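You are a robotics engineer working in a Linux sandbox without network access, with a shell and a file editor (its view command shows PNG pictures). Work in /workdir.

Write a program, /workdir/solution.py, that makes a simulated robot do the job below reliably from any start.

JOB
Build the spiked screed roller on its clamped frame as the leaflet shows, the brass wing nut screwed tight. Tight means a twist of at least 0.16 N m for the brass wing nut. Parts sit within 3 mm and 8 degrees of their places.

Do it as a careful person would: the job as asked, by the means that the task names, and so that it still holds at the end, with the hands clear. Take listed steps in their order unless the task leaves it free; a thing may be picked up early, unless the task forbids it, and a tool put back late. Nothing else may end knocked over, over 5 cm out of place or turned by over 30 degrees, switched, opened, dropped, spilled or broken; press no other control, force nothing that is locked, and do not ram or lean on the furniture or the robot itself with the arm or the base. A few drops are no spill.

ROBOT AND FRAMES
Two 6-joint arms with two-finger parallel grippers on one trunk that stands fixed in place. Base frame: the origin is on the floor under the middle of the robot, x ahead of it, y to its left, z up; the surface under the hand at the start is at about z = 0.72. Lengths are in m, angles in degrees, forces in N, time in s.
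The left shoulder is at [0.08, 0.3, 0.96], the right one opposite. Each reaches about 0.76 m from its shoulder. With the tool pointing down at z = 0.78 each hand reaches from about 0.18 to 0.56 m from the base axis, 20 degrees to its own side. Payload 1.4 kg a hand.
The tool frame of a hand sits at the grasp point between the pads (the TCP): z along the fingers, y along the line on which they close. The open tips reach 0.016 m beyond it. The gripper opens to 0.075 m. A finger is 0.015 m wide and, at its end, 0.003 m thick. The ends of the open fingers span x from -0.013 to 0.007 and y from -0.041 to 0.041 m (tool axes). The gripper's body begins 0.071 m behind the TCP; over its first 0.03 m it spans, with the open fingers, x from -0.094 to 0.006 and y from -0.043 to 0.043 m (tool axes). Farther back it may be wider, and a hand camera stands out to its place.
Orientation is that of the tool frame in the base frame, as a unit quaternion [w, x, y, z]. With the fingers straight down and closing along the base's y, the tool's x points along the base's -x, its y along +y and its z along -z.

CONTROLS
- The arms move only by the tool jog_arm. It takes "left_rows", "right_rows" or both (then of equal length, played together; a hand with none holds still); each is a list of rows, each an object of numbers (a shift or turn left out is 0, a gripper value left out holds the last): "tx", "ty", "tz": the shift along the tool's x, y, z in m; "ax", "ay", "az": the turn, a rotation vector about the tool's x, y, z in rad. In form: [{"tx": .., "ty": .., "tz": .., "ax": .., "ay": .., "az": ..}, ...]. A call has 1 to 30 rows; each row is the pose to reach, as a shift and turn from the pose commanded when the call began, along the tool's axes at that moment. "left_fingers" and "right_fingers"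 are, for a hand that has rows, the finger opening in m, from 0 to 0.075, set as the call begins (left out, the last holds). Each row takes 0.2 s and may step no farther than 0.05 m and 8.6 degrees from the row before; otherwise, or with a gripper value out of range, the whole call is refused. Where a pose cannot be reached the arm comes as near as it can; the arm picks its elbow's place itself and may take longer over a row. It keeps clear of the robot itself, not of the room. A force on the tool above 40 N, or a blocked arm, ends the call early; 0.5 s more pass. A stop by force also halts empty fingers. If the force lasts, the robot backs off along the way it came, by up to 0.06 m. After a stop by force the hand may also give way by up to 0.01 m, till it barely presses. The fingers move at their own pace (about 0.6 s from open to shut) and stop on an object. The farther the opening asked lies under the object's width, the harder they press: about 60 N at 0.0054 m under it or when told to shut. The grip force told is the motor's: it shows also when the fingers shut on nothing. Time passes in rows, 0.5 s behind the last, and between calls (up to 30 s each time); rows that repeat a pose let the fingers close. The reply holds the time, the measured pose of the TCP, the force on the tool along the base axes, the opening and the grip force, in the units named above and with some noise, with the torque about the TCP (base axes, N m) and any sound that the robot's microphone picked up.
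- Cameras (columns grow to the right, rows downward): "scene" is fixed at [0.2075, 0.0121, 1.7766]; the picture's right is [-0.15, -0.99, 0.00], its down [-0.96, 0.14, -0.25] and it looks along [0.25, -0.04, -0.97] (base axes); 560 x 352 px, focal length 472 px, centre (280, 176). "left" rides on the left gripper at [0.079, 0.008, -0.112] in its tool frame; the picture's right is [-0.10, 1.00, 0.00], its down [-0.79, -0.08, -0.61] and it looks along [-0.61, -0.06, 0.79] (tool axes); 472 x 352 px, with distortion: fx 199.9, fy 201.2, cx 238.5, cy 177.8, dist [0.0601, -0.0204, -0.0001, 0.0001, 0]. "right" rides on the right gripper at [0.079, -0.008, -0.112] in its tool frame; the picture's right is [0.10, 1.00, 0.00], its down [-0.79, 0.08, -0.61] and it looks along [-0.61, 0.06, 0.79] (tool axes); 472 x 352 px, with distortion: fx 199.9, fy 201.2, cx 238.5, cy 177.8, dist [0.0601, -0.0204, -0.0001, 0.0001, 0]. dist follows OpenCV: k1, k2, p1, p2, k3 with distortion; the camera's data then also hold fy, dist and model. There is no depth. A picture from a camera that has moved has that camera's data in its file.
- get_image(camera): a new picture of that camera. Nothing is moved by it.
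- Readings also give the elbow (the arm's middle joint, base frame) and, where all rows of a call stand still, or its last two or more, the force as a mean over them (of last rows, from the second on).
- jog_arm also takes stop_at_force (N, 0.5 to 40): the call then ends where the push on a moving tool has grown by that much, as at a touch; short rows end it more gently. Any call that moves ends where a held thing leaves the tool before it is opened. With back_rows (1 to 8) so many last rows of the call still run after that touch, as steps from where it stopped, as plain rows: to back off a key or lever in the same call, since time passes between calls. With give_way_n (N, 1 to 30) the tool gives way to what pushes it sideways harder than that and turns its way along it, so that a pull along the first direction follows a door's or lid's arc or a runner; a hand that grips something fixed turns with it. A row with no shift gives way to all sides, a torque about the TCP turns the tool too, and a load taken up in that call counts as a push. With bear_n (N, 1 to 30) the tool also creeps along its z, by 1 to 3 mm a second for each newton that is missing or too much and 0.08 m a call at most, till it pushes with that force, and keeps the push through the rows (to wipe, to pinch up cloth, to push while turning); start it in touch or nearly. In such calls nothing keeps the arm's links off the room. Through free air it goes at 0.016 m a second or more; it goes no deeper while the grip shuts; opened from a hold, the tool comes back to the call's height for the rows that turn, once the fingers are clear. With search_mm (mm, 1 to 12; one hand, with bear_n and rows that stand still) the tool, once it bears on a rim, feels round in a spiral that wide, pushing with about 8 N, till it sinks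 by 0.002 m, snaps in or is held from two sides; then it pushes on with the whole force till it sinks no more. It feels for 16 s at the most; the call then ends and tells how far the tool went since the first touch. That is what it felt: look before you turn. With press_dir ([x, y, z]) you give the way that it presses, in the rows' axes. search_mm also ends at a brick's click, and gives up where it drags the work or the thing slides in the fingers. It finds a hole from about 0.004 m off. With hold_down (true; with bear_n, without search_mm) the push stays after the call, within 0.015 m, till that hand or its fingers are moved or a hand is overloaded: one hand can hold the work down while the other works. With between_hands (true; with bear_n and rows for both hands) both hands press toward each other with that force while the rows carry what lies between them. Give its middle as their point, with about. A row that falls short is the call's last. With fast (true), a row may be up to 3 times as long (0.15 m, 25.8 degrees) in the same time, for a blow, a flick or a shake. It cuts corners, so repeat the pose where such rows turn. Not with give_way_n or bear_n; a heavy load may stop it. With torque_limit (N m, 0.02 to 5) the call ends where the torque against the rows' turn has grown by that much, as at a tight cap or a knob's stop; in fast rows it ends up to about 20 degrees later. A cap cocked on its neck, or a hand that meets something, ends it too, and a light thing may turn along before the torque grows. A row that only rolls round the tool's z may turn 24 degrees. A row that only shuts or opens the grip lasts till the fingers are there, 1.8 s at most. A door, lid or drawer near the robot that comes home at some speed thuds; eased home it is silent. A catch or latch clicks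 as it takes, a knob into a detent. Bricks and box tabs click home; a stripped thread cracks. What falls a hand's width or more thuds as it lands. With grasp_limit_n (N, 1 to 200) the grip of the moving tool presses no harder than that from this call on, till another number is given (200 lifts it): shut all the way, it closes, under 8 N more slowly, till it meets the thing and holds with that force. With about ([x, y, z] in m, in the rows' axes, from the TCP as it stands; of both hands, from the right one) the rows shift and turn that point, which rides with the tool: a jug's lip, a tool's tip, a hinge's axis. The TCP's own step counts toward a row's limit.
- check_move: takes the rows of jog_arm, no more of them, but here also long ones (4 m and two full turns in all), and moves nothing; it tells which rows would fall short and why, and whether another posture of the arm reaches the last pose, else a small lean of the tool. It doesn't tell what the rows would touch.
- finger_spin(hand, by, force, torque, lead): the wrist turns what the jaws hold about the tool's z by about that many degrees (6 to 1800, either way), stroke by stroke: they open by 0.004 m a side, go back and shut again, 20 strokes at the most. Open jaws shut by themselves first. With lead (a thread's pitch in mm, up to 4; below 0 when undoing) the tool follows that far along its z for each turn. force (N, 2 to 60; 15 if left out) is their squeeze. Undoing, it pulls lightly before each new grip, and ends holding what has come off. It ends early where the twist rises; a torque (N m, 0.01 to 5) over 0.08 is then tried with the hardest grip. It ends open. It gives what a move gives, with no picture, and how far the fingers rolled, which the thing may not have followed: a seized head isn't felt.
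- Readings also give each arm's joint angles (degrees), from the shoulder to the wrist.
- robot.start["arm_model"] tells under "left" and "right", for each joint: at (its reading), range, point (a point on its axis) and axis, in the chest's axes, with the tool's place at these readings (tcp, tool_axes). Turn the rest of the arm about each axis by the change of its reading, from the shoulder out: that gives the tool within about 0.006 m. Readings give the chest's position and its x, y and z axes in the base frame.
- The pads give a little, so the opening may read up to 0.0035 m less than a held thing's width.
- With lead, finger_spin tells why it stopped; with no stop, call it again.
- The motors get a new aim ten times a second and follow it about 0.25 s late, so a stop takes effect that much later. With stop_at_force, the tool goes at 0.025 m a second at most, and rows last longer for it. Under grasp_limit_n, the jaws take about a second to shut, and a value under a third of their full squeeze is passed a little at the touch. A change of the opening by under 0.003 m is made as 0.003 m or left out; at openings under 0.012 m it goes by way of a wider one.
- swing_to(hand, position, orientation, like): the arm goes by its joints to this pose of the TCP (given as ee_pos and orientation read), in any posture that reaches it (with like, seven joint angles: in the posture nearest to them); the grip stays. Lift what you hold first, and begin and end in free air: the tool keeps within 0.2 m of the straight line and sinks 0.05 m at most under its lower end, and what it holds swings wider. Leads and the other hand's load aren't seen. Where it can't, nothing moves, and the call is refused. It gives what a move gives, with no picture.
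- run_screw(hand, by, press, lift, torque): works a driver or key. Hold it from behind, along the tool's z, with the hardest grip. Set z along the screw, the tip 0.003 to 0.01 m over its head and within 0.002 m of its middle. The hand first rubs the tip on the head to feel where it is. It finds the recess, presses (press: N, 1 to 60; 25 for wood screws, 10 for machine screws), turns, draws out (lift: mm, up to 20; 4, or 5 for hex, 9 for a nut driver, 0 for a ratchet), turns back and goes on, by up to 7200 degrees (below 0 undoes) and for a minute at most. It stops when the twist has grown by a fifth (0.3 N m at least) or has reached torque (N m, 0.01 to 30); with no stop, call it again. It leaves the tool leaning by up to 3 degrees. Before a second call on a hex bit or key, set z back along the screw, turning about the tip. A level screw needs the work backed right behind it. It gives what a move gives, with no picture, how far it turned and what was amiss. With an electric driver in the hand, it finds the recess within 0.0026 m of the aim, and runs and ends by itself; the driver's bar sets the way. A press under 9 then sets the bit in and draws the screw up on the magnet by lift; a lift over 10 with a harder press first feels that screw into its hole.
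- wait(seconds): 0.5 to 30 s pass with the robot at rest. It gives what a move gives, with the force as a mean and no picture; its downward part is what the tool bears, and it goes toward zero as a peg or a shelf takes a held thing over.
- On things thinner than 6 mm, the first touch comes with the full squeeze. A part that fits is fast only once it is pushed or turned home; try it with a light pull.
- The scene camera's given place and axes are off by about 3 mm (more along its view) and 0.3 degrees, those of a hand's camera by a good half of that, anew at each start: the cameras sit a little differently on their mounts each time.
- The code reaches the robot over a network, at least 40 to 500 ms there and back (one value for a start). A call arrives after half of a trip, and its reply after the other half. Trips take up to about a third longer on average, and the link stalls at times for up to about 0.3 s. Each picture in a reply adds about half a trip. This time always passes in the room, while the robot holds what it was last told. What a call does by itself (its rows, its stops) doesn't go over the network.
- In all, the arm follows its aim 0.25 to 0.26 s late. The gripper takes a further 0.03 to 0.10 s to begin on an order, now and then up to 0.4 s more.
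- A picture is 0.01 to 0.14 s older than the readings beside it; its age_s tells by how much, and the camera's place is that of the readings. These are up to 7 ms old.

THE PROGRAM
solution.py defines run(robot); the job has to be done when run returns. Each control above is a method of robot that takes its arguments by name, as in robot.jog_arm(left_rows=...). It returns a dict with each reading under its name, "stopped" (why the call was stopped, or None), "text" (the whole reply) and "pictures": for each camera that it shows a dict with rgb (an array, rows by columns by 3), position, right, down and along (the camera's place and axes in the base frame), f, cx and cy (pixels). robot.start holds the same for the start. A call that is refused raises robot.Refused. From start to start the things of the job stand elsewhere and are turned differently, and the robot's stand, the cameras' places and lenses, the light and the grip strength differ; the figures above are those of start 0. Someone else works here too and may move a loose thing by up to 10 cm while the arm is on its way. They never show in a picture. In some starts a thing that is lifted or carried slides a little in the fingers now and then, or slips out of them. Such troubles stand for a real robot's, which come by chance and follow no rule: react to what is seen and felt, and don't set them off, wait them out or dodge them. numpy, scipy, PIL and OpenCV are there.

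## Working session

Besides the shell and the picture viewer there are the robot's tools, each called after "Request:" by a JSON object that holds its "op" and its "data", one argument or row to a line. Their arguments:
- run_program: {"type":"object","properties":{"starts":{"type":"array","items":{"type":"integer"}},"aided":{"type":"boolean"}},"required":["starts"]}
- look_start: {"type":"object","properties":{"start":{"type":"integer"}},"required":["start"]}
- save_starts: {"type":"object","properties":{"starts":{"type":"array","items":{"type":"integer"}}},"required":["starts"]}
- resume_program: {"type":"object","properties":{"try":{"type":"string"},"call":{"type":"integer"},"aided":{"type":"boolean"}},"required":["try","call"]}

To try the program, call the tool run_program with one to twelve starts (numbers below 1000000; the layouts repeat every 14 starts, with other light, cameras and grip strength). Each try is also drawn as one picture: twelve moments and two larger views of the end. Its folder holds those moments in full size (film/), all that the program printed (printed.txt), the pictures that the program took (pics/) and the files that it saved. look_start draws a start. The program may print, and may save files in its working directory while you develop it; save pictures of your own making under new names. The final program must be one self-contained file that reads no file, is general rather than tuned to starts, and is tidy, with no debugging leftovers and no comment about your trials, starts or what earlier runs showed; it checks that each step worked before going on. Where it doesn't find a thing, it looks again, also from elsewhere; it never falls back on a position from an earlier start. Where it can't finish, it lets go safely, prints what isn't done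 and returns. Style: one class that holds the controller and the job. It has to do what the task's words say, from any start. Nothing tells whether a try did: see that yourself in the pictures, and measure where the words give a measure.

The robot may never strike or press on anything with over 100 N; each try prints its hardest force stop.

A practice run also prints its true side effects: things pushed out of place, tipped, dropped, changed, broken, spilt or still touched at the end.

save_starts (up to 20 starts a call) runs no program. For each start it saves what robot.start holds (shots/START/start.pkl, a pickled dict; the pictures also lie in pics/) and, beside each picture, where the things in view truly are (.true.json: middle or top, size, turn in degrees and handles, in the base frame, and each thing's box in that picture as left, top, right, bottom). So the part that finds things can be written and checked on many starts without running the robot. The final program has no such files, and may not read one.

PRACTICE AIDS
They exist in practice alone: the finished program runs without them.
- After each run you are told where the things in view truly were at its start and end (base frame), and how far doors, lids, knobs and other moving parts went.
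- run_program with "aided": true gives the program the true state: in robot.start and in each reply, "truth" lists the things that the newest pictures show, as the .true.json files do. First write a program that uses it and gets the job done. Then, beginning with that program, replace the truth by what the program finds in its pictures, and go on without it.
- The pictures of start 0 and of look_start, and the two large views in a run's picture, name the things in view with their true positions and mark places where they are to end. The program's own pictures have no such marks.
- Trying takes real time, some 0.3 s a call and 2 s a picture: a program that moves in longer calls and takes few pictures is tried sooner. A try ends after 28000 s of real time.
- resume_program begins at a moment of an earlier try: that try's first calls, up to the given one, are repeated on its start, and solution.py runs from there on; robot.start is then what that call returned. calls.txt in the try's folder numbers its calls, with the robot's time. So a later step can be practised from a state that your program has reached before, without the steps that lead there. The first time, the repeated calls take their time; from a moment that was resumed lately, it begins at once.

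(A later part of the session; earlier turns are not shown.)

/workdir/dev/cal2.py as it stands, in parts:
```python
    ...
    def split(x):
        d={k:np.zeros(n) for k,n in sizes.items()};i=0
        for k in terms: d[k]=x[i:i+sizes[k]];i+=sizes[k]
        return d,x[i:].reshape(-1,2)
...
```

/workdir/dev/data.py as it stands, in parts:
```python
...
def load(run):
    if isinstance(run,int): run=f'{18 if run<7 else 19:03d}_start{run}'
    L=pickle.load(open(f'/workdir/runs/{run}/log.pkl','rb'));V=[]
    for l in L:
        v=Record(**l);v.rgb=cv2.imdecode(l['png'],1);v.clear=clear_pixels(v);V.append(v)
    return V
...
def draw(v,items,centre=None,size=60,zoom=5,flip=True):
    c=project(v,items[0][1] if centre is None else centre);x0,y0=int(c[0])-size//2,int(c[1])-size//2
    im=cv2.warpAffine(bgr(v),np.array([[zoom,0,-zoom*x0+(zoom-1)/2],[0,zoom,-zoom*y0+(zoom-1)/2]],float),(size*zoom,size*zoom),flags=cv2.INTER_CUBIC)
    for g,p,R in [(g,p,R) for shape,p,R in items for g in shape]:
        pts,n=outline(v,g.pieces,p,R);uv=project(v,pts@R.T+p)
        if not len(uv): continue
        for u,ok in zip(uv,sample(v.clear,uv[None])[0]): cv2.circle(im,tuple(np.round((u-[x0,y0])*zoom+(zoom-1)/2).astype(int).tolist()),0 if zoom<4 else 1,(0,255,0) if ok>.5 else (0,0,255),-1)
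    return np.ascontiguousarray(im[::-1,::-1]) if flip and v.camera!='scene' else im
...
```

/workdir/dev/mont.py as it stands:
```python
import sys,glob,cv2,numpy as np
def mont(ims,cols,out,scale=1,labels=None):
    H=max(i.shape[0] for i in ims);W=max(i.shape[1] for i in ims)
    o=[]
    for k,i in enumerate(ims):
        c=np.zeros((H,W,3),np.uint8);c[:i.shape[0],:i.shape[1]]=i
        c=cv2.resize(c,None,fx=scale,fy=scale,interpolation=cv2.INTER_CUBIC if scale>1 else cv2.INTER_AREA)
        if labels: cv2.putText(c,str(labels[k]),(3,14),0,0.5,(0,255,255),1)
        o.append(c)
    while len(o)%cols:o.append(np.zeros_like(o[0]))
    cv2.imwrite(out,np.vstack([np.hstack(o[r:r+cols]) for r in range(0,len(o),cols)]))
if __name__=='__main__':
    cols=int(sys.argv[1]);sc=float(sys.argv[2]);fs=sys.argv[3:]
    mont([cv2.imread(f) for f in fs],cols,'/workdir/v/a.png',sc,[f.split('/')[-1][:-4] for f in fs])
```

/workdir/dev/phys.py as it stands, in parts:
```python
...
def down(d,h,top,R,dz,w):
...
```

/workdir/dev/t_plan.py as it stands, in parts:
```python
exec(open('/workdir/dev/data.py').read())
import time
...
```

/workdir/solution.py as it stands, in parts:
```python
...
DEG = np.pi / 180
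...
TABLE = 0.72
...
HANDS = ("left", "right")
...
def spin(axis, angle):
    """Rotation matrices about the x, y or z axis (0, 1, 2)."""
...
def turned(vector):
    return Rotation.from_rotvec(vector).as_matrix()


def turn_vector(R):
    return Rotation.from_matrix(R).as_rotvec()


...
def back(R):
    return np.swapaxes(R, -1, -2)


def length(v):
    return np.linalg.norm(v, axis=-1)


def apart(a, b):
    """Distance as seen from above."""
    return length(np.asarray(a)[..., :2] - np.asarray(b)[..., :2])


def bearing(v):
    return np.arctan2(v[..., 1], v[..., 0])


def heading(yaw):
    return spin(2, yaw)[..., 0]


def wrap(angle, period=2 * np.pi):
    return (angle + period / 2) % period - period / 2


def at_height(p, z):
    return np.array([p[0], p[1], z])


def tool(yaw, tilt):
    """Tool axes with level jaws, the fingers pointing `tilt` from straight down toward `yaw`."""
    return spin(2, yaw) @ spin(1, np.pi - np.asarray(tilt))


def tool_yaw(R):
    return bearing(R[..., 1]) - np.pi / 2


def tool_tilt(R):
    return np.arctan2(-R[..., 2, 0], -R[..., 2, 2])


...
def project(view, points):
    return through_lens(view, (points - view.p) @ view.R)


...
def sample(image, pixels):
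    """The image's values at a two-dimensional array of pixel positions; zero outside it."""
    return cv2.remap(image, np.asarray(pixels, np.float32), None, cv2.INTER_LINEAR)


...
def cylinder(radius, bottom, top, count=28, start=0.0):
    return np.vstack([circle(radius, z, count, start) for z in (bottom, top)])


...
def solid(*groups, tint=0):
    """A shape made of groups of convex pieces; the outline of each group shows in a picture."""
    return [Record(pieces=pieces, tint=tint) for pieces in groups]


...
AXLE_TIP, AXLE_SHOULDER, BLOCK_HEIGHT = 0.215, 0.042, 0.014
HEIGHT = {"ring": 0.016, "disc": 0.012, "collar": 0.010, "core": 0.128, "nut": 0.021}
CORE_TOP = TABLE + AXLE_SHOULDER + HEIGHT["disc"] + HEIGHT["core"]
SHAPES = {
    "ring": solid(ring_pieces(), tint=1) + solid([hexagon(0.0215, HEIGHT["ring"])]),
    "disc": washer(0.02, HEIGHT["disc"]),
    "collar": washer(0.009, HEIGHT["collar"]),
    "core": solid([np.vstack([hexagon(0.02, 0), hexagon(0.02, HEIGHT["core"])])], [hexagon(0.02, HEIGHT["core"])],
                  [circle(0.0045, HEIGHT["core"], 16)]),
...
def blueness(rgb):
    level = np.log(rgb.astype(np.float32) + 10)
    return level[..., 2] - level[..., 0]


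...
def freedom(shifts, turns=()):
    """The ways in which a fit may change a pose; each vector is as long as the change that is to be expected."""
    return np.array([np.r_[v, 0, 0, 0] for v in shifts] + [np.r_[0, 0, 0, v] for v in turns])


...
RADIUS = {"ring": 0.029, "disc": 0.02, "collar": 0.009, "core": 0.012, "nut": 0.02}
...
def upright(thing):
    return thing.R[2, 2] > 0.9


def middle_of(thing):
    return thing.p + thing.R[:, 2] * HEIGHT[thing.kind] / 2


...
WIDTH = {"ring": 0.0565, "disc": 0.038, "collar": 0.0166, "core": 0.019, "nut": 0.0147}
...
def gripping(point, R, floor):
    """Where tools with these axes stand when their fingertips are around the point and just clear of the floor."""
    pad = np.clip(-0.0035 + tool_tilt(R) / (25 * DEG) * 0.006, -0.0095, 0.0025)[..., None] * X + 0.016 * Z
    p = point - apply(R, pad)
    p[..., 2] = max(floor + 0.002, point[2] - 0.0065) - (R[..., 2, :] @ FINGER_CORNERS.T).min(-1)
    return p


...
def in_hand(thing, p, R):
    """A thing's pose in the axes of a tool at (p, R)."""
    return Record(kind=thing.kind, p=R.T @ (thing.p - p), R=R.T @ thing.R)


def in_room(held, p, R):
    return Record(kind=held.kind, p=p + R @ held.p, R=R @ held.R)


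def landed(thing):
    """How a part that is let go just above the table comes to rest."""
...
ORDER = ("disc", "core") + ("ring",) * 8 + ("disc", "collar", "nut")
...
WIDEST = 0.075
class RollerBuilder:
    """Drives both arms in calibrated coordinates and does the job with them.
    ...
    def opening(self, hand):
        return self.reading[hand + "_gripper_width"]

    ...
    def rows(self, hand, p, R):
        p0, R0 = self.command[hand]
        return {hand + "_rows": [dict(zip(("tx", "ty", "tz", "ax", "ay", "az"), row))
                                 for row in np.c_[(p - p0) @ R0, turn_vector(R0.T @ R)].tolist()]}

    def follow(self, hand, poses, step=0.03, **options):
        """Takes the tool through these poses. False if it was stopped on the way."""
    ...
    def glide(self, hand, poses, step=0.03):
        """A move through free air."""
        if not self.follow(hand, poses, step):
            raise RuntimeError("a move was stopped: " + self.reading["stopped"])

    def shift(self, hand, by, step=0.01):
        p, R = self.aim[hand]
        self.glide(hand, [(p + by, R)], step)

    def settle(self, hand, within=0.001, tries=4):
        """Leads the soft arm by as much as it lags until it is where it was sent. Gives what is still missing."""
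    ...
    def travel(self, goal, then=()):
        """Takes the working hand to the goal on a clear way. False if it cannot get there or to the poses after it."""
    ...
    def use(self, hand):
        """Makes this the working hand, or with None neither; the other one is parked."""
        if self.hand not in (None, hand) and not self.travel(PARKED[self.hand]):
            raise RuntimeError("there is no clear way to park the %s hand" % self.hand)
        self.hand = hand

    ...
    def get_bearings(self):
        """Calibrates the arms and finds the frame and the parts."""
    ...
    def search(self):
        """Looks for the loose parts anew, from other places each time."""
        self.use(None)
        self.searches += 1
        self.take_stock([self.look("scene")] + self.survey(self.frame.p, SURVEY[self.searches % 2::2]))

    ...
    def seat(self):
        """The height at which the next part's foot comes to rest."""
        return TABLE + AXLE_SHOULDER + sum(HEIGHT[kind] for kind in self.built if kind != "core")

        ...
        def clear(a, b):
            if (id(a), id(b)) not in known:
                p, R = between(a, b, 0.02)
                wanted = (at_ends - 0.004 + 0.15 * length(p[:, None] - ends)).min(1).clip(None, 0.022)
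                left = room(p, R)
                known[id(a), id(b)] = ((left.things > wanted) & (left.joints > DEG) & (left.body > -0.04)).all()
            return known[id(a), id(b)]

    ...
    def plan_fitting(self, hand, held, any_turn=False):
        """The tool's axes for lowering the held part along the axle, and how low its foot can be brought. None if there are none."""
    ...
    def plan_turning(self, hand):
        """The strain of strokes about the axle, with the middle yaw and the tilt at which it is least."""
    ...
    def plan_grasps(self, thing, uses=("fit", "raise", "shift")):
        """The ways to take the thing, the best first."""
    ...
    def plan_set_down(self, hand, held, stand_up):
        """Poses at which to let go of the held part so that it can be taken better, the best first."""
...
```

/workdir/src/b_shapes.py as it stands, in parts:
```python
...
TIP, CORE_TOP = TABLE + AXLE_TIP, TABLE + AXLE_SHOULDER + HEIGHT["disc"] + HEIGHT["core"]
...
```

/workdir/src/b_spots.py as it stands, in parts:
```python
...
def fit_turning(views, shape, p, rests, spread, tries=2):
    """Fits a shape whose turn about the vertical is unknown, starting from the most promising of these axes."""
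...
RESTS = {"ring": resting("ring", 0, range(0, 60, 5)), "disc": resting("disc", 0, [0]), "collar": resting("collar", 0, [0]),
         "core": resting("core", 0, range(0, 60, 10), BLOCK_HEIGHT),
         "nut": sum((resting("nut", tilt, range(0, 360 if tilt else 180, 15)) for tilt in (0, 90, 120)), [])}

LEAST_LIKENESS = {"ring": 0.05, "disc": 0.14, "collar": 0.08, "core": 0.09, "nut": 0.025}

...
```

```bash
cd /workdir; cat > src/e_job.py <<'E'

    # ------------------------------------------------------------ taking parts

    def forget(self, thing):
        self.loose = [other for other in self.loose if other is not thing]

    def approach(self, things):
        """Brings a hand to where it can look at one of these things and take it. Gives the grasp."""
        ranked = [(grasp.cost + rank / 4, grasp) for thing in things
                  for rank, grasp in enumerate(self.plan_grasps(thing)) if rank & (rank + 1) == 0]
        for _, grasp in sorted(ranked, key=lambda entry: entry[0])[:12]:
            self.use(grasp.hand)
            if abs(self.opening(grasp.hand) - grasp.opening) > 0.003:
                self.grip(grasp.hand, grasp.opening)
            if self.travel((grasp.view, grasp.R), then=[(grasp.ready, grasp.R), (grasp.p, grasp.R)]):
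                return grasp
        raise RuntimeError("the %s cannot be reached" % things[0].kind)

    def locate(self, thing):
        """Measures a loose part anew with the working hand's camera."""
        kind = thing.kind
        found = fit_turning([self.look(self.hand)], SHAPES[kind], at_height(middle_of(thing), TABLE), RESTS[kind], 0.0025)
        if found.score < LEAST_SCORE[kind]:
            raise RuntimeError("the %s is not where it was" % kind)
        thing.p, thing.R = found.p, found.R

    def pick_up(self, grasp):
        hand, R = grasp.hand, grasp.R
        self.glide(hand, [(grasp.ready, R)])
        self.settle(hand, 0.002, 2)
        self.glide(hand, [(grasp.p, R)], 0.01)
        if length(self.settle(hand)) > 0.005:
            raise RuntimeError("something is in the fingers' way")
        missing = self.aim[hand][0] - self.pose(hand)[0]
        width = self.grip(hand, 0, grasp.force)
        if width < 0.006 or grasp.use != "shift" and abs(width - grasp.width) > 0.004:
            raise RuntimeError("the fingers missed the %s" % grasp.held.kind)
        self.forget(grasp.thing)
        self.held = held = grasp.held
        held.p = held.p + missing @ R * [1, 0, 1]
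        if held.kind == "core":
            held.R = np.c_[Y, np.cross(held.R[:, 2], Y), held.R[:, 2]]
        self.shift(hand, grasp.lift * Z)
        self.glide(hand, [(grasp.ready, R), (grasp.view, R)], 0.015)

    def measure_held(self, view):
        """Finds how the part sits in the fingers, in case it has slid."""
        held, (p, R) = self.held, self.pose(self.hand)
        if self.opening(self.hand) < 0.006:
            raise RuntimeError("the %s has left the fingers" % held.kind)
        part = in_room(held, p, R)
        lever = part.p - p - 0.012 * R[:, 2]

        def attempt(scale, blurs):
            turns = [2 * scale * DEG * R[:, 1]] + [2 * DEG * part.R[:, 2]] * (held.kind in ("ring", "nut"))
            shifts = [0.0015 * scale * R[:, 0], 0.0015 * scale * R[:, 2], 0.001 * R[:, 1]]
            return fit([view], SHAPES[held.kind], part.p, part.R, freedom(shifts, turns, lever), blurs, 0.01)

        near, far = attempt(1, (1.3, 0.5)), attempt(4, (3, 1.3, 0.5))
        found = far if far.score > 1.15 * near.score else near
        if found.score < LEAST_SCORE[held.kind]:
            raise RuntimeError("the %s does not sit in the fingers as it should" % held.kind)
        found.kind = held.kind
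        self.held = in_hand(found, p, R)

    def let_go(self, away):
        """Opens the fingers and draws them back. Gives where the part was let go."""
        hand = self.hand
        part, self.held = in_room(self.held, *self.pose(hand)), None
        self.grip(hand, max(self.opening(hand), WIDTH[part.kind]) + LEEWAY)
        self.shift(hand, away, 0.015)
        return part

    def set_down(self, stand_up=False):
        """Puts the held part on a bare spot of the table, turned so that it can be taken well."""
        hand = self.hand
        for spot in self.plan_set_down(hand, self.held, stand_up)[:8]:
            if self.travel((spot.p + 0.06 * Z, spot.R), then=[(spot.p, spot.R)]):
                self.glide(hand, [(spot.p + 0.012 * Z, spot.R)], 0.015)
                self.settle(hand, 0.002, 2)
                self.glide(hand, [(spot.p, spot.R)], 0.004)
                self.settle(hand, 0.001, 2)
                self.loose.append(landed(self.let_go(0.06 * Z)))
                return
        raise RuntimeError("there is no place to put the %s down" % self.held.kind)

    def fetch(self, kind):
        """Gets a part of this kind into a hand, held so that it can go onto the axle."""
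        for _ in range(5):
            things = [thing for thing in self.loose if thing.kind == kind]
            if not things:
                raise RuntimeError("no %s is in sight" % kind)
            thing = self.approach(things).thing
            self.locate(thing)
            grasp = self.approach([thing])
            self.pick_up(grasp)
            if grasp.use == "fit":
                return
            if grasp.use == "raise":
                self.measure_held(self.look(self.hand))
            self.set_down(grasp.use == "raise")
        raise RuntimeError("the %s cannot be taken in a useful way" % kind)

    # ------------------------------------------------------------ fitting parts

    def foot(self):
        """Where the held part's foot is."""
        return in_room(self.held, *self.pose(self.hand)).p

    def holding(self, foot, R):
        """The tool's pose that puts the held part's foot there."""
        return foot - R @ self.held.p, R

    def sight_axle(self, view):
        """Where the axle stands, as this view shows it."""
        bare = max(self.seat(), CORE_TOP if "core" in self.built else TIP - 0.04)
        shape = solid([cylinder(0.004, bare - TABLE, AXLE_TIP, 16)])
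        across = heading(bearing(self.frame.p - view.p) + np.pi / 2)
        return fit([view], shape, self.frame.p, self.frame.R, freedom([0.0015 * across]), stiffness=0.01).p

    def line_up(self):
        """Holds the part over the axle's tip and measures both. Gives the axle's place and the plan for going down."""
        hand, kind = self.hand, self.held.kind
        over = at_height(self.frame.p, TIP + 0.015 + 0.4 * RADIUS[kind])
        axle = None
        for _ in range(4):
            plan = self.plan_fitting(hand, self.held)
            if not plan:
                break
            if axle is not None and length(turn_vector(plan.R.T @ self.aim[hand][1])) < 8 * DEG:
                return axle, plan
            if not self.travel(self.holding(over, plan.R), then=[self.holding(at_height(over, plan.lowest), plan.R)]):
                break
            self.settle(hand, 0.003, 2)
            view = self.look(hand)
            self.measure_held(view)
            axle = self.sight_axle(view)
        raise RuntimeError("the %s cannot be held over the axle" % kind)

    def sweep(self, mouth, R):
        """Sets the held part down just short of `mouth` and wipes it across. Gives how deep it has dropped in."""
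        hand, ahead = self.hand, heading(tool_yaw(R))
        start = mouth - 0.004 * ahead + 0.004 * Z
        self.glide(hand, [self.holding(at_height(mouth, self.foot()[2]) - 0.002 * ahead, R), self.holding(start, R)], 0.008)
        self.settle(hand, 0.0005, 5)
        path = [(-0.002 * k / 5, -0.011 * k / 5) for k in range(1, 6)] + [(x, -0.011) for x in np.linspace(-0.002, 0.006, 15)]
        path += [(0.006 - 0.004 * k / 3, -0.011 - 0.005 * k / 3) for k in (0, 1, 2, 3)]
        self.glide(hand, [self.holding(start + x * ahead + z * Z, R) for x, z in path])
        return mouth[2] - self.foot()[2]

    def lower(self, lowest):
        """Slides the held part down the axle, rocking it where it catches."""
        hand, R = self.hand, self.aim[self.hand][1]
        centre, catches = self.foot(), 0
        while catches < 3 and self.opening(hand) > 0.006 and self.foot()[2] > lowest + 0.002:
            before = self.foot()[2]
            goal = at_height(centre, max(before - (0.008 if catches else 0.02), lowest - 0.001))
            path = [self.holding(goal, R)]
            if catches:
                path += [self.holding(goal + 0.002 * heading(a), turned(2 * DEG * heading(a) + 2 * DEG * np.sin(a) * Z) @ R)
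                         for a in np.arange(8) * np.pi / 4] + path
            if not self.follow(hand, path, 0.005):
                break
            catches = catches + 1 if self.foot()[2] > (before + goal[2]) / 2 else 0
        self.follow(hand, [(self.pose(hand)[0], R)])

    def screw_on(self, axle, R):
        """Turns the nut on the axle's tip while pressing it down, and pulls to see whether the thread has taken it."""
        hand, level = self.hand, self.foot()[2]
        turns = [spin(2, -angle) @ R for angle in np.linspace(0, FIRST_STROKE, 17)]
        self.glide(hand, [self.holding(at_height(axle, level - 0.007), R) for R in turns])
        level = self.foot()[2]
        self.shift(hand, 0.019 * Z, 0.003)
        if self.foot()[2] > level + 0.005:
            return False
        self.glide(hand, [self.pose(hand)], 0.004)
        return True

    def put_on(self):
        """Feels the held part onto the axle, takes it down as far as the hand can go and lets go."""
        hand, kind = self.hand, self.held.kind
        for aside, twist in ((0, 0), (1, 0), (-1, 0), (0, 1), (0, -1), (2, 0), (-2, 0)):
            axle, plan = self.line_up()
            R = spin(2, 6 * DEG * twist * (kind == "ring")) @ plan.R
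            mouth = at_height(axle, CORE_TOP if kind == "ring" else TIP) + 0.0011 * aside * R[:, 1]
            depth = self.sweep(mouth, R)
            if self.screw_on(mouth, R) if kind == "nut" else depth > 0.005:
                if kind != "nut":
                    self.lower(plan.lowest)
                part = self.let_go(0.02 * Z - 0.06 * heading(tool_yaw(self.aim[hand][1])))
                if kind in ("core", "ring", "nut"):
                    self.core_yaw = bearing(part.R[:, 0])
                return
            p, R = self.pose(hand)
            self.glide(hand, [(p + (TIP + 0.02 - self.foot()[2]) * Z, R)], 0.008)
        raise RuntimeError("the %s does not go onto the axle" % kind)

    def is_seated(self, kind):
        """Whether the working hand's camera shows this part in its place on the axle."""
        view = self.look(self.hand)
        if kind == "ring":
            levels = TABLE + AXLE_SHOULDER + HEIGHT["disc"] + HEIGHT["ring"] * np.arange(0.5, 10)
            around = self.frame.p + 0.0125 * heading(bearing(view.p - self.frame.p) + np.linspace(-20, 20, 5) * DEG)
            probes = np.array([[at_height(p, z) for p in around] for z in levels])
            blue = blueness(view.rgb)
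            shown = sample(blue - np.median(blue), project(view, probes)).mean(1) > 0.4
            return (shown == (np.arange(len(levels)) <= self.built.count("ring"))).all()
        found = self.sight_fitted(view, kind, self.seat() + 0.005 * (kind == "nut"))
        return found.score > LEAST_SCORE[kind]

    def sight_fitted(self, view, kind, level):
        across = heading(bearing(self.frame.p - view.p) + np.pi / 2)
        ways = freedom([0.001 * across, 0.0015 * Z], [4 * DEG * Z] * (kind in ("core", "nut")))
        return fit([view], SHAPES[kind], at_height(self.frame.p, level), spin(2, self.core_yaw), ways)

    # ------------------------------------------------------------ tightening

    def tighten(self):
        """Turns the nut by its hub in strokes about the axle until it resists with TWIST."""
        for plan in self.plan_turning():
            def pose(yaw, level=TIP + 0.002):
                R = tool(yaw, plan.tilt)
                return gripping(self.frame.p, R, level + 0.0015), R

            def arc(start, end, level=TIP + 0.002):
                return [pose(yaw, level) for yaw in np.linspace(start, end, int(abs(end - start) / (6.5 * DEG)) + 2)]

            hand = plan.hand
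            self.use(hand)
            self.grip(hand, NUT_CLEAR)
            p, R = pose(plan.last)
            if self.travel((p - 0.06 * heading(plan.last) + 0.02 * Z, R), then=arc(plan.last, plan.first)):
                break
        else:
            raise RuntimeError("no hand can turn the nut")
        wings, wound, yaw = self.core_yaw, FIRST_STROKE, plan.last
        for _ in range(45):
            level = max(TIP - 0.0018 - PITCH * wound / (2 * np.pi), self.seat())
            ahead = plan.last + (wings - plan.last - 15 * DEG) % np.pi + 15 * DEG
            if ahead > plan.first + 45 * DEG:
                ahead -= np.pi
            start = np.clip(ahead + 10 * DEG, plan.last, plan.first)
            self.glide(hand, arc(yaw, start, level))
            self.settle(hand, 0.0015, 2)
            free = self.reading[hand + "_moment"][2]
            width = self.grip(hand, 0, LIGHT_GRIP)
            self.follow(hand, arc(start, plan.last, level), torque_limit=TWIST)
            twist = self.reading[hand + "_moment"][2] - free
            yaw = tool_yaw(self.pose(hand)[1])
            yaw = plan.last + wrap(yaw - plan.last)
            wings = yaw + min(ahead - start, 22 * DEG)
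            wound += ahead - wings
            self.grip(hand, NUT_CLEAR)
            if twist > 0.8 * TWIST:
                break
        self.core_yaw = wings
        self.shift(hand, 0.02 * Z - 0.06 * heading(yaw), 0.015)

    # ------------------------------------------------------------ the job

    def recover(self):
        """After a setback: frees the hand and takes stock anew."""
        hand = self.hand
        if self.held and self.opening(hand) > 0.006:
            self.set_down()
        elif hand:
            self.held = None
            self.grip(hand, WIDEST)
        self.search()

    def add(self, kind):
        self.fetch(kind)
        self.put_on()
        if not self.is_seated(kind):
            raise RuntimeError("the %s does not show in its place" % kind)
        self.built.append(kind)
E
python - <<'E'
s=open('/workdir/src/b_spots.py').read()
s=s.replace('LEAST_LIKENESS = {','LEAST_SCORE = {"ring": 0.12, "disc": 0.12, "collar": 0.12, "core": 0.12, "nut": 0.12}\nLEAST_LIKENESS = {')
open('/workdir/src/b_spots.py','w').write(s)
E
cat > dev/hook.py <<'E'


# ======== development only
import pickle, time, zlib, sys, os, traceback
np.set_printoptions(precision=1, suppress=True, linewidth=200)
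NAME = dict(ring='spike ring', disc='end disc', collar='steel collar', core='six-sided core', nut='brass wing nut')
class Spy:
    def __init__(s, robot):
        s.r = robot; s.start = robot.start; s.Refused = robot.Refused; s.truth = robot.start.get('truth'); s.log = []; s.n = 0; s.last = robot.start; s.pics = 0
    def __getattr__(s, name):
        def call(**k):
            s.n += 1
            try: r = getattr(s.r, name)(**k)
            except s.Refused as e: print('  REFUSED', s.n, name, e); raise
            if name == 'get_image':
                s.truth = r.get('truth'); s.pics += 1
            elif 'time_s' in r and name != 'check_move': s.last = r
            if name == 'check_move' and 'every row is in reach' not in r['text']: print('  CHECK', s.n, r['text'][:200])
            if r.get('stopped'): print('  STOP', s.n, name, r['stopped'])
            if r.get('heard'): print('  HEARD', s.n, r['heard'])
            return r
        return call
def pack(view):
    d = {k: v for k, v in vars(view).items() if k in ('camera','read','p','R','opening','focal','middle','lens','q')}
    d['png'] = cv2.imencode('.png', view.rgb)[1]
    return d
_fit = fit
FITS = []
def fit(views, shape, p, R, ways, *a, **k):
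    r = _fit(views, shape, p, R, ways, *a, **k); FITS.append((p, R, r)); return r
class Dev(RollerBuilder):
    def say(s, *a): print('[%d %.0fs]' % (s.robot.n, s.robot.last['time_s']), *a, flush=True)
    def look(s, camera):
        v = RollerBuilder.look(s, camera); d = pack(v); d['truth'] = s.robot.truth; d['n'] = s.robot.n; d['tag'] = sys._getframe(1).f_code.co_name
        d['held'] = s.held and dict(vars(s.held)); d['built'] = list(s.built); d['core_yaw'] = s.core_yaw
        if camera in HANDS: d['tool'] = s.pose(camera)
        if s.frame is not None: d['frame'] = vars(s.frame)
        s.robot.log.append(d); s.last_view = d; return v
    def true(s, kind, near):
        T = [t for t in s.robot.truth or [] if t['name'].endswith(NAME[kind])]
        return min(T, key=lambda t: length(np.array(t['centre']) - near)) if T else None
    def versus(s, thing, R):
        t = s.true(thing.kind, middle_of(thing))
        if not t: return ''
        A = spin(2, tool_yaw(R)); per = dict(ring=60, core=60, nut=180).get(thing.kind)
        return 'vs truth %s tilt %.0f/%s' % ((middle_of(thing) - t['centre']) @ A * 1000, np.arccos(min(thing.R[2, 2], 1)) / DEG, t.get('tilt')) + (' dyaw %.0f' % wrap(bearing(thing.R[:, 0]) / DEG - t.get('yaw', 0), per) if per else '')
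    def approach(s, things):
        g = RollerBuilder.approach(s, things); s.say('approach', g.thing.kind, g.hand, g.use, 'yaw %.0f tilt %.0f cost %.1f' % (tool_yaw(g.R) / DEG, tool_tilt(g.R) / DEG, g.cost), g.thing.p * 1000); return g
    def locate(s, thing):
        p = thing.p; FITS.clear()
        try: RollerBuilder.locate(s, thing)
        finally: s.say('locate score %.2f moved' % max(f[2].score for f in FITS), (thing.p - p) @ spin(2, tool_yaw(s.aim[s.hand][1])) * 1000, s.versus(thing, s.aim[s.hand][1]))
    def pick_up(s, g):
        try: RollerBuilder.pick_up(s, g)
        finally: s.say('picked width %.4f lead' % s.opening(g.hand), s.lead[g.hand] * 1000)
    def measure_held(s, view):
        h = s.held; FITS.clear()
        try: RollerBuilder.measure_held(s, view)
        finally:
            p, R = s.pose(s.hand); A = spin(2, tool_yaw(R))
            s.say('held', ['%.2f' % f[2].score for f in FITS], 'change', (R @ (s.held.p - h.p)) @ A * 1000, turn_vector(s.held.R @ h.R.T) @ R.T @ A / DEG, s.versus(in_room(s.held, p, R), R))
    def sight_axle(s, view):
        a = RollerBuilder.sight_axle(s, view); s.say('axle %.2f' % FITS[-1][2].score, (a - s.frame.p) @ spin(2, tool_yaw(s.aim[s.hand][1])) * 1000); return a
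    def sweep(s, mouth, R):
        d = RollerBuilder.sweep(s, mouth, R); s.say('sweep', (s.foot() - mouth) @ spin(2, tool_yaw(R)) * 1000, 'yaw %.0f tilt %.0f' % (tool_yaw(R) / DEG, tool_tilt(R) / DEG)); return d
    def lower(s, lowest):
        n = s.robot.n; RollerBuilder.lower(s, lowest); s.say('lowered to %.4f of %.4f in %d calls' % (s.foot()[2], lowest, s.robot.n - n))
    def screw_on(s, axle, R):
        r = RollerBuilder.screw_on(s, axle, R); s.say('screw_on', r, (s.foot() - axle) * 1000); return r
    def is_seated(s, kind):
        FITS.clear(); r = RollerBuilder.is_seated(s, kind)
        s.say('SEATED' if r else 'NOT SEATED', kind, [('%.2f' % f[2].score, (f[2].p - f[0]) * 1000) for f in FITS], [(t['name'][-4:], t['centre'][2]) for t in s.robot.truth or [] if apart(t['centre'], s.frame.p) < .012][-3:]); return r
    def set_down(s, *a):
        RollerBuilder.set_down(s, *a); t = s.loose[-1]; s.say('set down', t.kind, t.p * 1000, 'upright' if upright(t) else 'lying')
    def grip(s, hand, opening, force=FULL_GRIP):
        before = s.reading[hand + '_moment'][2], tool_yaw(s.pose(hand)[1]) / DEG, s.opening(hand)
        w = RollerBuilder.grip(s, hand, opening, force)
        if 'nut' in s.built: s.say('  grip %.3f: before Mz %.2f yaw %.0f w %.4f, after Mz %.2f w %.4f' % (opening, *before, s.reading[hand + '_moment'][2], w))
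        return w
    def checkpoint(s):
        pickle.dump({k: v for k, v in vars(s).items() if k not in ('robot', 'reading', 'last_view')}, open('state_%d.pkl' % s.robot.n, 'wb'))
        s.say('checkpoint', len(s.built), 'cpu %.0f' % time.process_time())
    def restore(s, path):
        vars(s).update(pickle.load(open(path, 'rb'))); s.robot.n = int(path.split('_')[-1][:-4])
    def dump(s): pickle.dump(s.robot.log, open('log.pkl', 'wb'))
E
cat > dev/tail1.py <<'E'
def run(robot):
    b = Dev(Spy(robot))
    try:
        b.get_bearings(); b.checkpoint()
        for kind in ORDER[:4]:
            b.add(kind); b.checkpoint()
    except Exception: print(traceback.format_exc())
    b.dump()
E
cat src/*.py dev/hook.py dev/tail1.py > solution.py; python -c "exec(open('solution.py').read())"
```

```text
(no output)
```

Request:
{"op": "run_program", "data": {
  "starts": [0],
  "aided": true
}}

```text
start 0: the program ran to its end; ended at 347 s after 255 calls; force stops 0; side effects: none; picture: runs/022_start0/film.png
truly, at the start (base frame, m): six-sided core middle [0.508, -0.156, 0.798], turned -96.0 degrees; spike ring middle [0.308, -0.086, 0.728], turned 174.0 degrees; spike ring middle [0.394, -0.1, 0.728], turned -7.0 degrees; spike ring middle [0.439, 0.061, 0.728], turned -27.0 degrees; spike ring middle [0.443, 0.186, 0.728], turned -119.0 degrees; spike ring middle [0.33, 0.232, 0.728], turned 45.0 degrees; spike ring middle [0.539, 0.131, 0.728], turned -2.0 degrees; spike ring middle [0.633, 0.009, 0.728], turned 121.0 degrees; spike ring middle [0.645, 0.155, 0.728], turned -83.0 degrees; end disc middle [0.574, -0.259, 0.726], turned 6.0 degrees; end disc middle [0.433, -0.184, 0.726], turned 179.0 degrees; steel collar middle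 [0.424, -0.308, 0.725], turned -45.0 degrees; brass wing nut middle [0.434, -0.378, 0.728], turned 26.0 degrees; square walnut block middle [0.413, 0.342, 0.73], turned -91.0 degrees; short walnut block middle [0.343, 0.325, 0.73], turned -91.0 degrees; short walnut block middle [0.483, 0.325, 0.73], turned -89.0 degrees
truly, at the end (base frame, m): six-sided core middle [0.457, -0.05, 0.838], turned -119.0 degrees; spike ring middle [0.308, -0.086, 0.728], turned 174.0 degrees; spike ring middle [0.458, -0.05, 0.782], turned 1.0 degrees; spike ring middle [0.457, -0.05, 0.798], turned 0.0 degrees; spike ring middle [0.443, 0.186, 0.728], turned -119.0 degrees; spike ring middle [0.33, 0.232, 0.728], turned 45.0 degrees; spike ring middle [0.539, 0.131, 0.728], turned -2.0 degrees; spike ring middle [0.633, 0.009, 0.728], turned 121.0 degrees; spike ring middle [0.645, 0.155, 0.728], turned -83.0 degrees; end disc middle [0.458, -0.05, 0.768], turned 45.0 degrees; end disc middle [0.433, -0.184, 0.726], turned 179.0 degrees; steel collar middle [0.424, -0.308, 0.725], turned -45.0 degrees; brass wing nut middle [0.434, -0.378, 0.728], turned 26.0 degrees; peg block middle [0.502, -0.158, 0.74], turned -97.0 degrees; long walnut block middle [0.343, 0.445, 0.73], turned -90.0 degrees; long walnut block middle [0.413, 0.445, 0.73], turned -89.0 degrees
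truly, parts that move: blue mailer left inner wall turns from 90 (shut) to 0 (open) degrees: -0 at the start, -0 to -0 on the way, -0 at the end; blue mailer left wall top turns from 90 (shut) to 0 (open) degrees: -0 at the start, -0 to -0 on the way, -0 at the end; blue mailer left front ear turns from 90 (shut) to 0 (open) degrees: -0 at the start, -0 to -0 on the way, -0 at the end
uth [-2.3 -1.8 -0.4] tilt 0/0
[127 161s] axle 0.41 [ 0.  -0.8  0. ]
[134 173s] sweep [ 3.3  1.5 -1.5] yaw 30 tilt 45
[138 176s] held ['0.72', '0.75'] change [0.3 0.4 0.1] [-0.  -0.1 -0. ] vs truth [-1.  -0.2 -0.4] tilt 0/0
[138 176s] axle 0.41 [-0.1  1.   0. ]
[145 187s] sweep [ 1.9  0.2 -6. ] yaw 30 tilt 44
[156 203s] lowered to 0.8389 of 0.8339 in 11 calls
[159 206s] SEATED disc [('0.40', array([-0.9,  1.4,  1.9]))] [('disc', 0.768)]
[159 206s] checkpoint 1 cpu 40
[162 210s] approach core right fit yaw 45 tilt 45 cost 0.4 [ 504.5 -157.9  734. ]
[163 210s] locate score 0.59 moved [ 1.4 -0.7  0. ] vs truth [-2.4  0.5  0. ] tilt 0/0 dyaw 2
[165 211s] approach core right fit yaw 44 tilt 45 cost 0.2 [ 506.  -157.4  734. ]
[171 219s] picked width 0.0198 lead [ 0.6  0.8 -0.8]
[174 222s] held ['0.56', '0.58'] change [1.6 1.7 0.3] [ 0.  -2.3  0. ] vs truth [-1.6  0.5  0.9] tilt 2/0 dyaw 6
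[174 222s] axle 0.49 [-0.   0.6  0. ]
[181 234s] sweep [  3.8  -0.5 -10. ] yaw 30 tilt 43
[192 250s] lowered to 0.7743 of 0.7740 in 11 calls
[195 253s] SEATED core [('0.43', array([-0.1,  0.2, -2.1]))] [('core', 0.838), ('disc', 0.768)]
[195 253s] checkpoint 2 cpu 41
[198 265s] approach ring right fit yaw 20 tilt 45 cost 2.5 [ 390.2 -101.6  720. ]
[199 265s] locate score 0.52 moved [2.7 1.  0. ] vs truth [-1.4  0.7  0. ] tilt 0/0 dyaw -1
[201 268s] approach ring right fit yaw 20 tilt 45 cost 2.2 [392.4 -99.8 720. ]
[209 278s] picked width 0.0566 lead [ 0.5 -0.2 -2.3]
[212 280s] held ['0.50', '0.53'] change [ 0.7 -0.3  0.4] [-0.   1.2  0. ] vs truth [-2.5 -1.5 -0.1] tilt 1/0 dyaw -1
[212 280s] axle 0.58 [ 0. -0.  0.]
[218 292s] sweep [  1.1   1.  -11. ] yaw 28 tilt 46
[223 298s] lowered to 0.8343 of 0.8336 in 5 calls
[226 301s] SEATED ring [] [('core', 0.838), ('ring', 0.782), ('disc', 0.768)]
[226 301s] checkpoint 3 cpu 53
[228 311s] approach ring right fit yaw 10 tilt 45 cost 2.0 [435.9  58.  720. ]
[229 311s] locate score 0.55 moved [ 3.7 -0.1  0. ] vs truth [ 0.1 -2.5  0. ] tilt 0/0 dyaw -0
[231 314s] approach ring right fit yaw 10 tilt 45 cost 1.7 [439.5  58.5 720. ]
[239 324s] picked width 0.0563 lead [ 1.  -0.9 -3.1]
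[243 328s] held ['0.53', '0.48'] change [ 0.4 -0.6  0.1] [-0.   0.4 -0.1] vs truth [-0.5  0.7 -0.7] tilt 1/1 dyaw 0
[243 328s] axle 0.44 [-0.   0.2  0. ]
[248 339s] sweep [ 2.4 -0.1 -9.8] yaw 37 tilt 45
[252 344s] lowered to 0.8324 of 0.8357 in 4 calls
[255 347s] SEATED ring [] [('ring', 0.782), ('ring', 0.798), ('disc', 0.768)]
[255 347s] checkpoint 4 cpu 63
```

```bash
cd /workdir; head -14 runs/022_start0/printed.txt
```

```text
[91 86s] checkpoint 0 cpu 36
[94 121s] approach disc right fit yaw -10 tilt 45 cost 3.8 [ 570.6 -260.3  720. ]
[95 121s] locate score 0.54 moved [3.  0.2 0. ] vs truth [-0.2 -1.6  0. ] tilt 0/0
[97 123s] approach disc right fit yaw -10 tilt 45 cost 2.6 [ 573.5 -260.6  720. ]
[102 130s] picked width 0.0378 lead [0. 0. 0.]
[105 133s] held ['0.69', '0.76'] change [ 0.3  0.2 -0.8] [-0.  0.  0.] vs truth [-2.8  0.7 -0.2] tilt 0/1
[105 133s] axle 0.43 [-0.1  1.2  0. ]
[112 145s] sweep [ 2.8  0.4 -2.3] yaw 30 tilt 45
[116 147s] held ['0.70', '0.76'] change [0.3 0.1 0.5] [-0.  -0.5  0. ] vs truth [-1.6 -1.2  0. ] tilt 0/0
[116 147s] axle 0.42 [-0.  0.  0.]
[123 159s] sweep [ 3.   0.5 -0.7] yaw 30 tilt 45
[127 161s] held ['0.70', '0.78'] change [0.2 0.  0.2] [0.  0.1 0. ] vs truth [-2.3 -1.8 -0.4] tilt 0/0
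[127 161s] axle 0.41 [ 0.  -0.8  0. ]
[134 173s] sweep [ 3.3  1.5 -1.5] yaw 30 tilt 45
```

View /workdir/runs/022_start0/film.png

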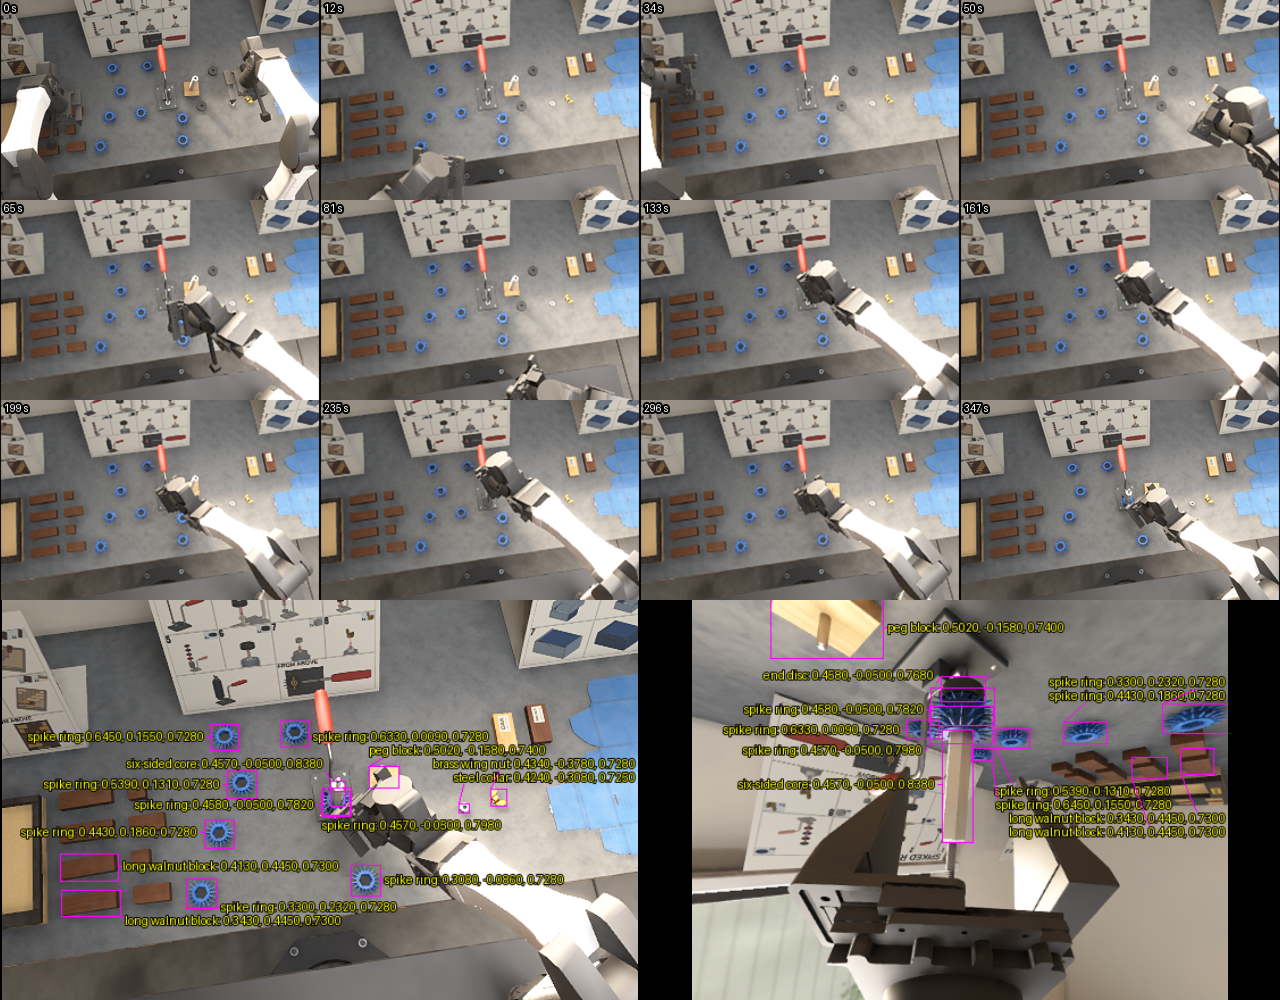

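```bash
cd /workdir; grep -l search_mm runs/*/calls.txt; ls runs/022_start0; sed -n '100,116p' runs/022_start0/calls.txt | cut -c1-220; cat > dev/v_log.py <<'E'
exec(open('/workdir/dev/data.py').read())
run,tag=sys.argv[1:3];size=int(sys.argv[3]) if sys.argv[3:] else 120;zoom=int(sys.argv[4]) if sys.argv[4:] else 3
ims=[]
for v in load(run):
    if v.tag in tag.split(',') and (len(sys.argv)<6 or str(v.n) in sys.argv[5].split(',')):
        items=[];c=None
        if v.held: h=Record(**v.held);t=in_room(h,*v.tool);items=[(SHAPES[h.kind],t.p,t.R)];c=t.p-.006*Z
        else: c=v.tool[0]+.06*v.tool[1][:,2]
        if v.tag!='locate' and hasattr(v,'frame'): items+=[(solid([cylinder(.004,AXLE_TIP-.03,AXLE_TIP,16)]),v.frame['p'],np.eye(3))]
        im=draw(v,items,c,size,zoom);cv2.putText(im,str(v.n),(3,14),0,.5,(0,255,255));ims.append(im)
k=1280//(size*zoom)
ims+=[ims[0]*0]*(-len(ims)%k)
cv2.imwrite('v/a.png',np.vstack([np.hstack(ims[i:i+k]) for i in range(0,len(ims),k)]))
E
python dev/v_log.py 022_start0 line_up 100 4
```

```text
calls.txt
film
film.png
log.pkl
pics
printed.txt
solution.py
state_159.pkl
state_195.pkl
state_226.pkl
state_255.pkl
state_91.pkl
100 126.9 s jog_arm
101 127.8 s jog_arm
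102 129.8 s jog_arm
103 130.0 s check_move
104 133.1 s jog_arm
105 133.2 s get_image
106 134.9 s jog_arm
107 135.7 s jog_arm
108 136.6 s jog_arm
109 137.4 s jog_arm
110 138.2 s jog_arm
111 139.1 s jog_arm
112 144.6 s jog_arm
113 146.3 s jog_arm
114 146.4 s check_move
115 147.3 s jog_arm
116 147.4 s get_image
```

View /workdir/v/a.png

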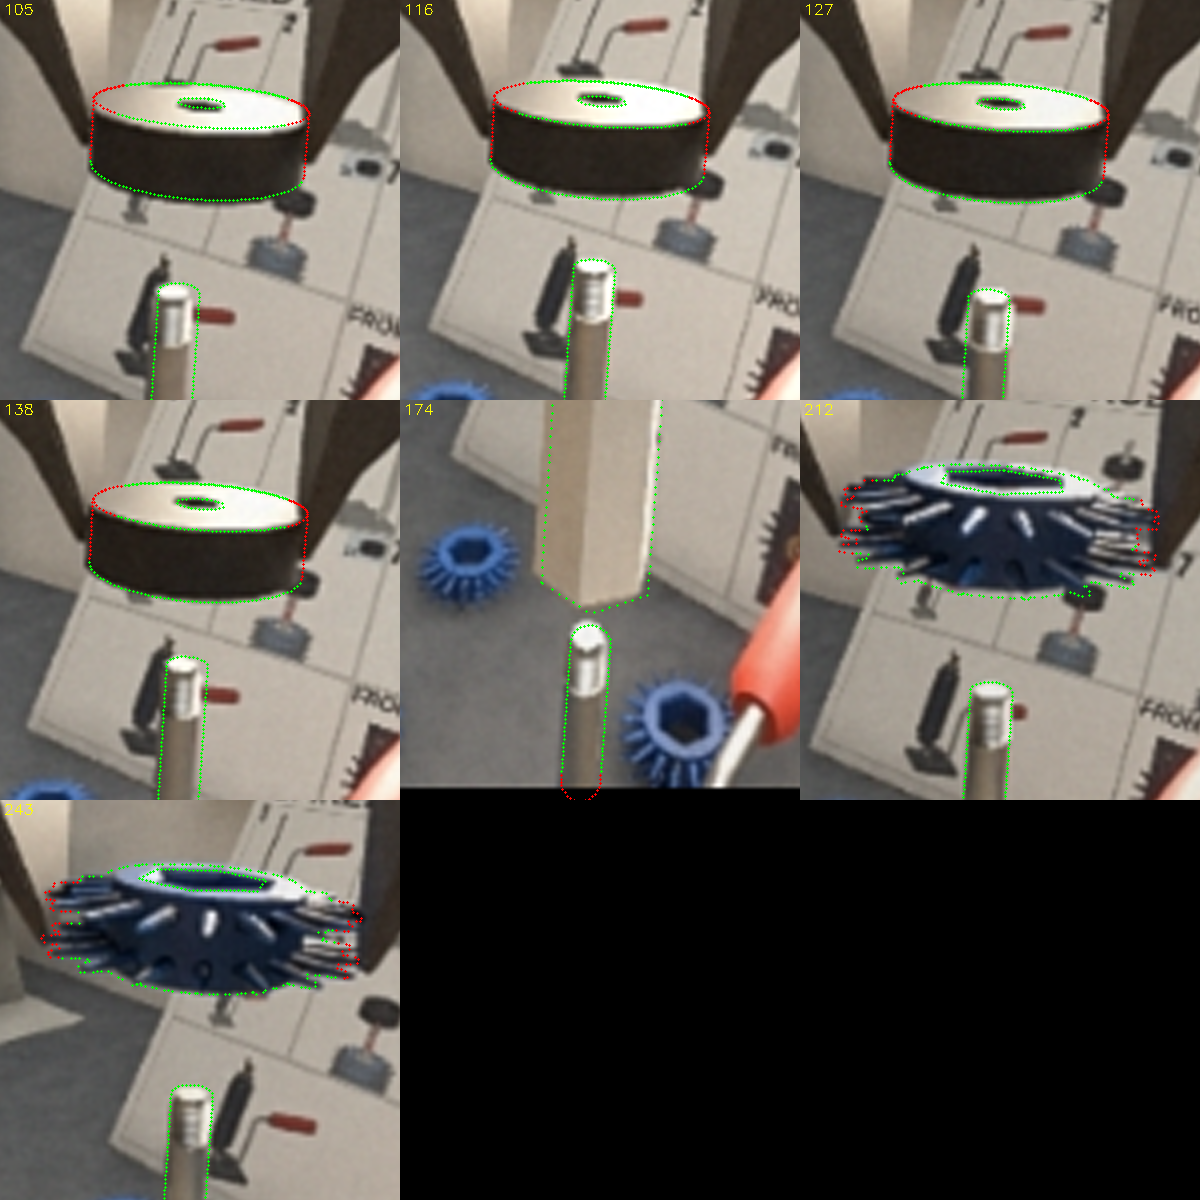

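```bash
cd /workdir; cat > dev/tail2.py <<'E'
def zig(b, mouth, R, amp, periods):
    hand, ahead, side = b.hand, heading(tool_yaw(R)), R[:, 1]
    start = mouth - 0.005 * ahead + 0.004 * Z
    b.glide(hand, [b.holding(start, R)], 0.008)
    b.settle(hand, 0.001, 3)
    A = np.c_[ahead, side, Z]
    path = [(-0.003 * k / 4, 0, -0.011 * k / 4) for k in range(1, 5)]
    path += [(-0.003 + 0.013 * t, amp * np.sin(2 * np.pi * periods * t), -0.011) for t in np.linspace(0, 1, 25)[1:]]
    b.glide(hand, [b.holding(start + A @ v, R) for v in path])
    a = (b.foot() - mouth) @ A * 1000
    f = b.foot(); depth = mouth[2] - f[2]
    b.glide(hand, [b.holding(at_height(f, mouth[2] - 0.012) - (0.001 + 0.3 * (0.012 - depth)) * ahead, R)], 0.002)
    return a, (b.foot() - mouth) @ A * 1000
def spiral(b, mouth, R, back_):
    hand, ahead, side = b.hand, heading(tool_yaw(R)), R[:, 1]
    A = np.c_[ahead, side, Z]
    b.glide(hand, [b.holding(mouth - back_ * ahead + 0.003 * Z, R)], 0.008)
    b.settle(hand, 0.001, 3)
    still = [np.array([value] * 3) for value in b.command[hand]]
    t = b.reading['time_s']
    b.reading = b.robot.jog_arm(**b.rows(hand, *still), bear_n=5, search_mm=5, press_dir=(-Z @ b.command[hand][1]).tolist())
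    print(b.reading['text'][:330], b.reading['time_s'] - t)
    a = (b.foot() - mouth) @ A * 1000
    return a
def run(robot):
    b = Dev(Spy(robot)); b.restore('/workdir/runs/022_start0/state_91.pkl')
    try:
        b.fetch('disc'); print(b.frame.p)
        axle, plan = b.line_up(); R = plan.R; axle = b.frame.p
        for amp, periods in ((0, 1), (0.0025, 3), (0.0035, 3)):
            for dy in (0, 2, -2, 3.5, -3.5):
                r = zig(b, at_height(axle, TIP) + dy * 0.001 * R[:, 1], R, amp, periods)
                b.say('zig', amp, dy, *r)
                p, R1 = b.pose(b.hand); b.glide(b.hand, [(p + (TIP + 0.012 - b.foot()[2]) * Z, R)], 0.008)
        axle, plan = b.line_up()
        r = spiral(b, at_height(b.frame.p, TIP) + 0.002 * R[:, 1], R, 0.002); b.say('spiral', r)
    except Exception: print(traceback.format_exc())
    b.dump()
E
cat src/*.py dev/hook.py dev/tail2.py > solution.py
```

```text
(no output)
```

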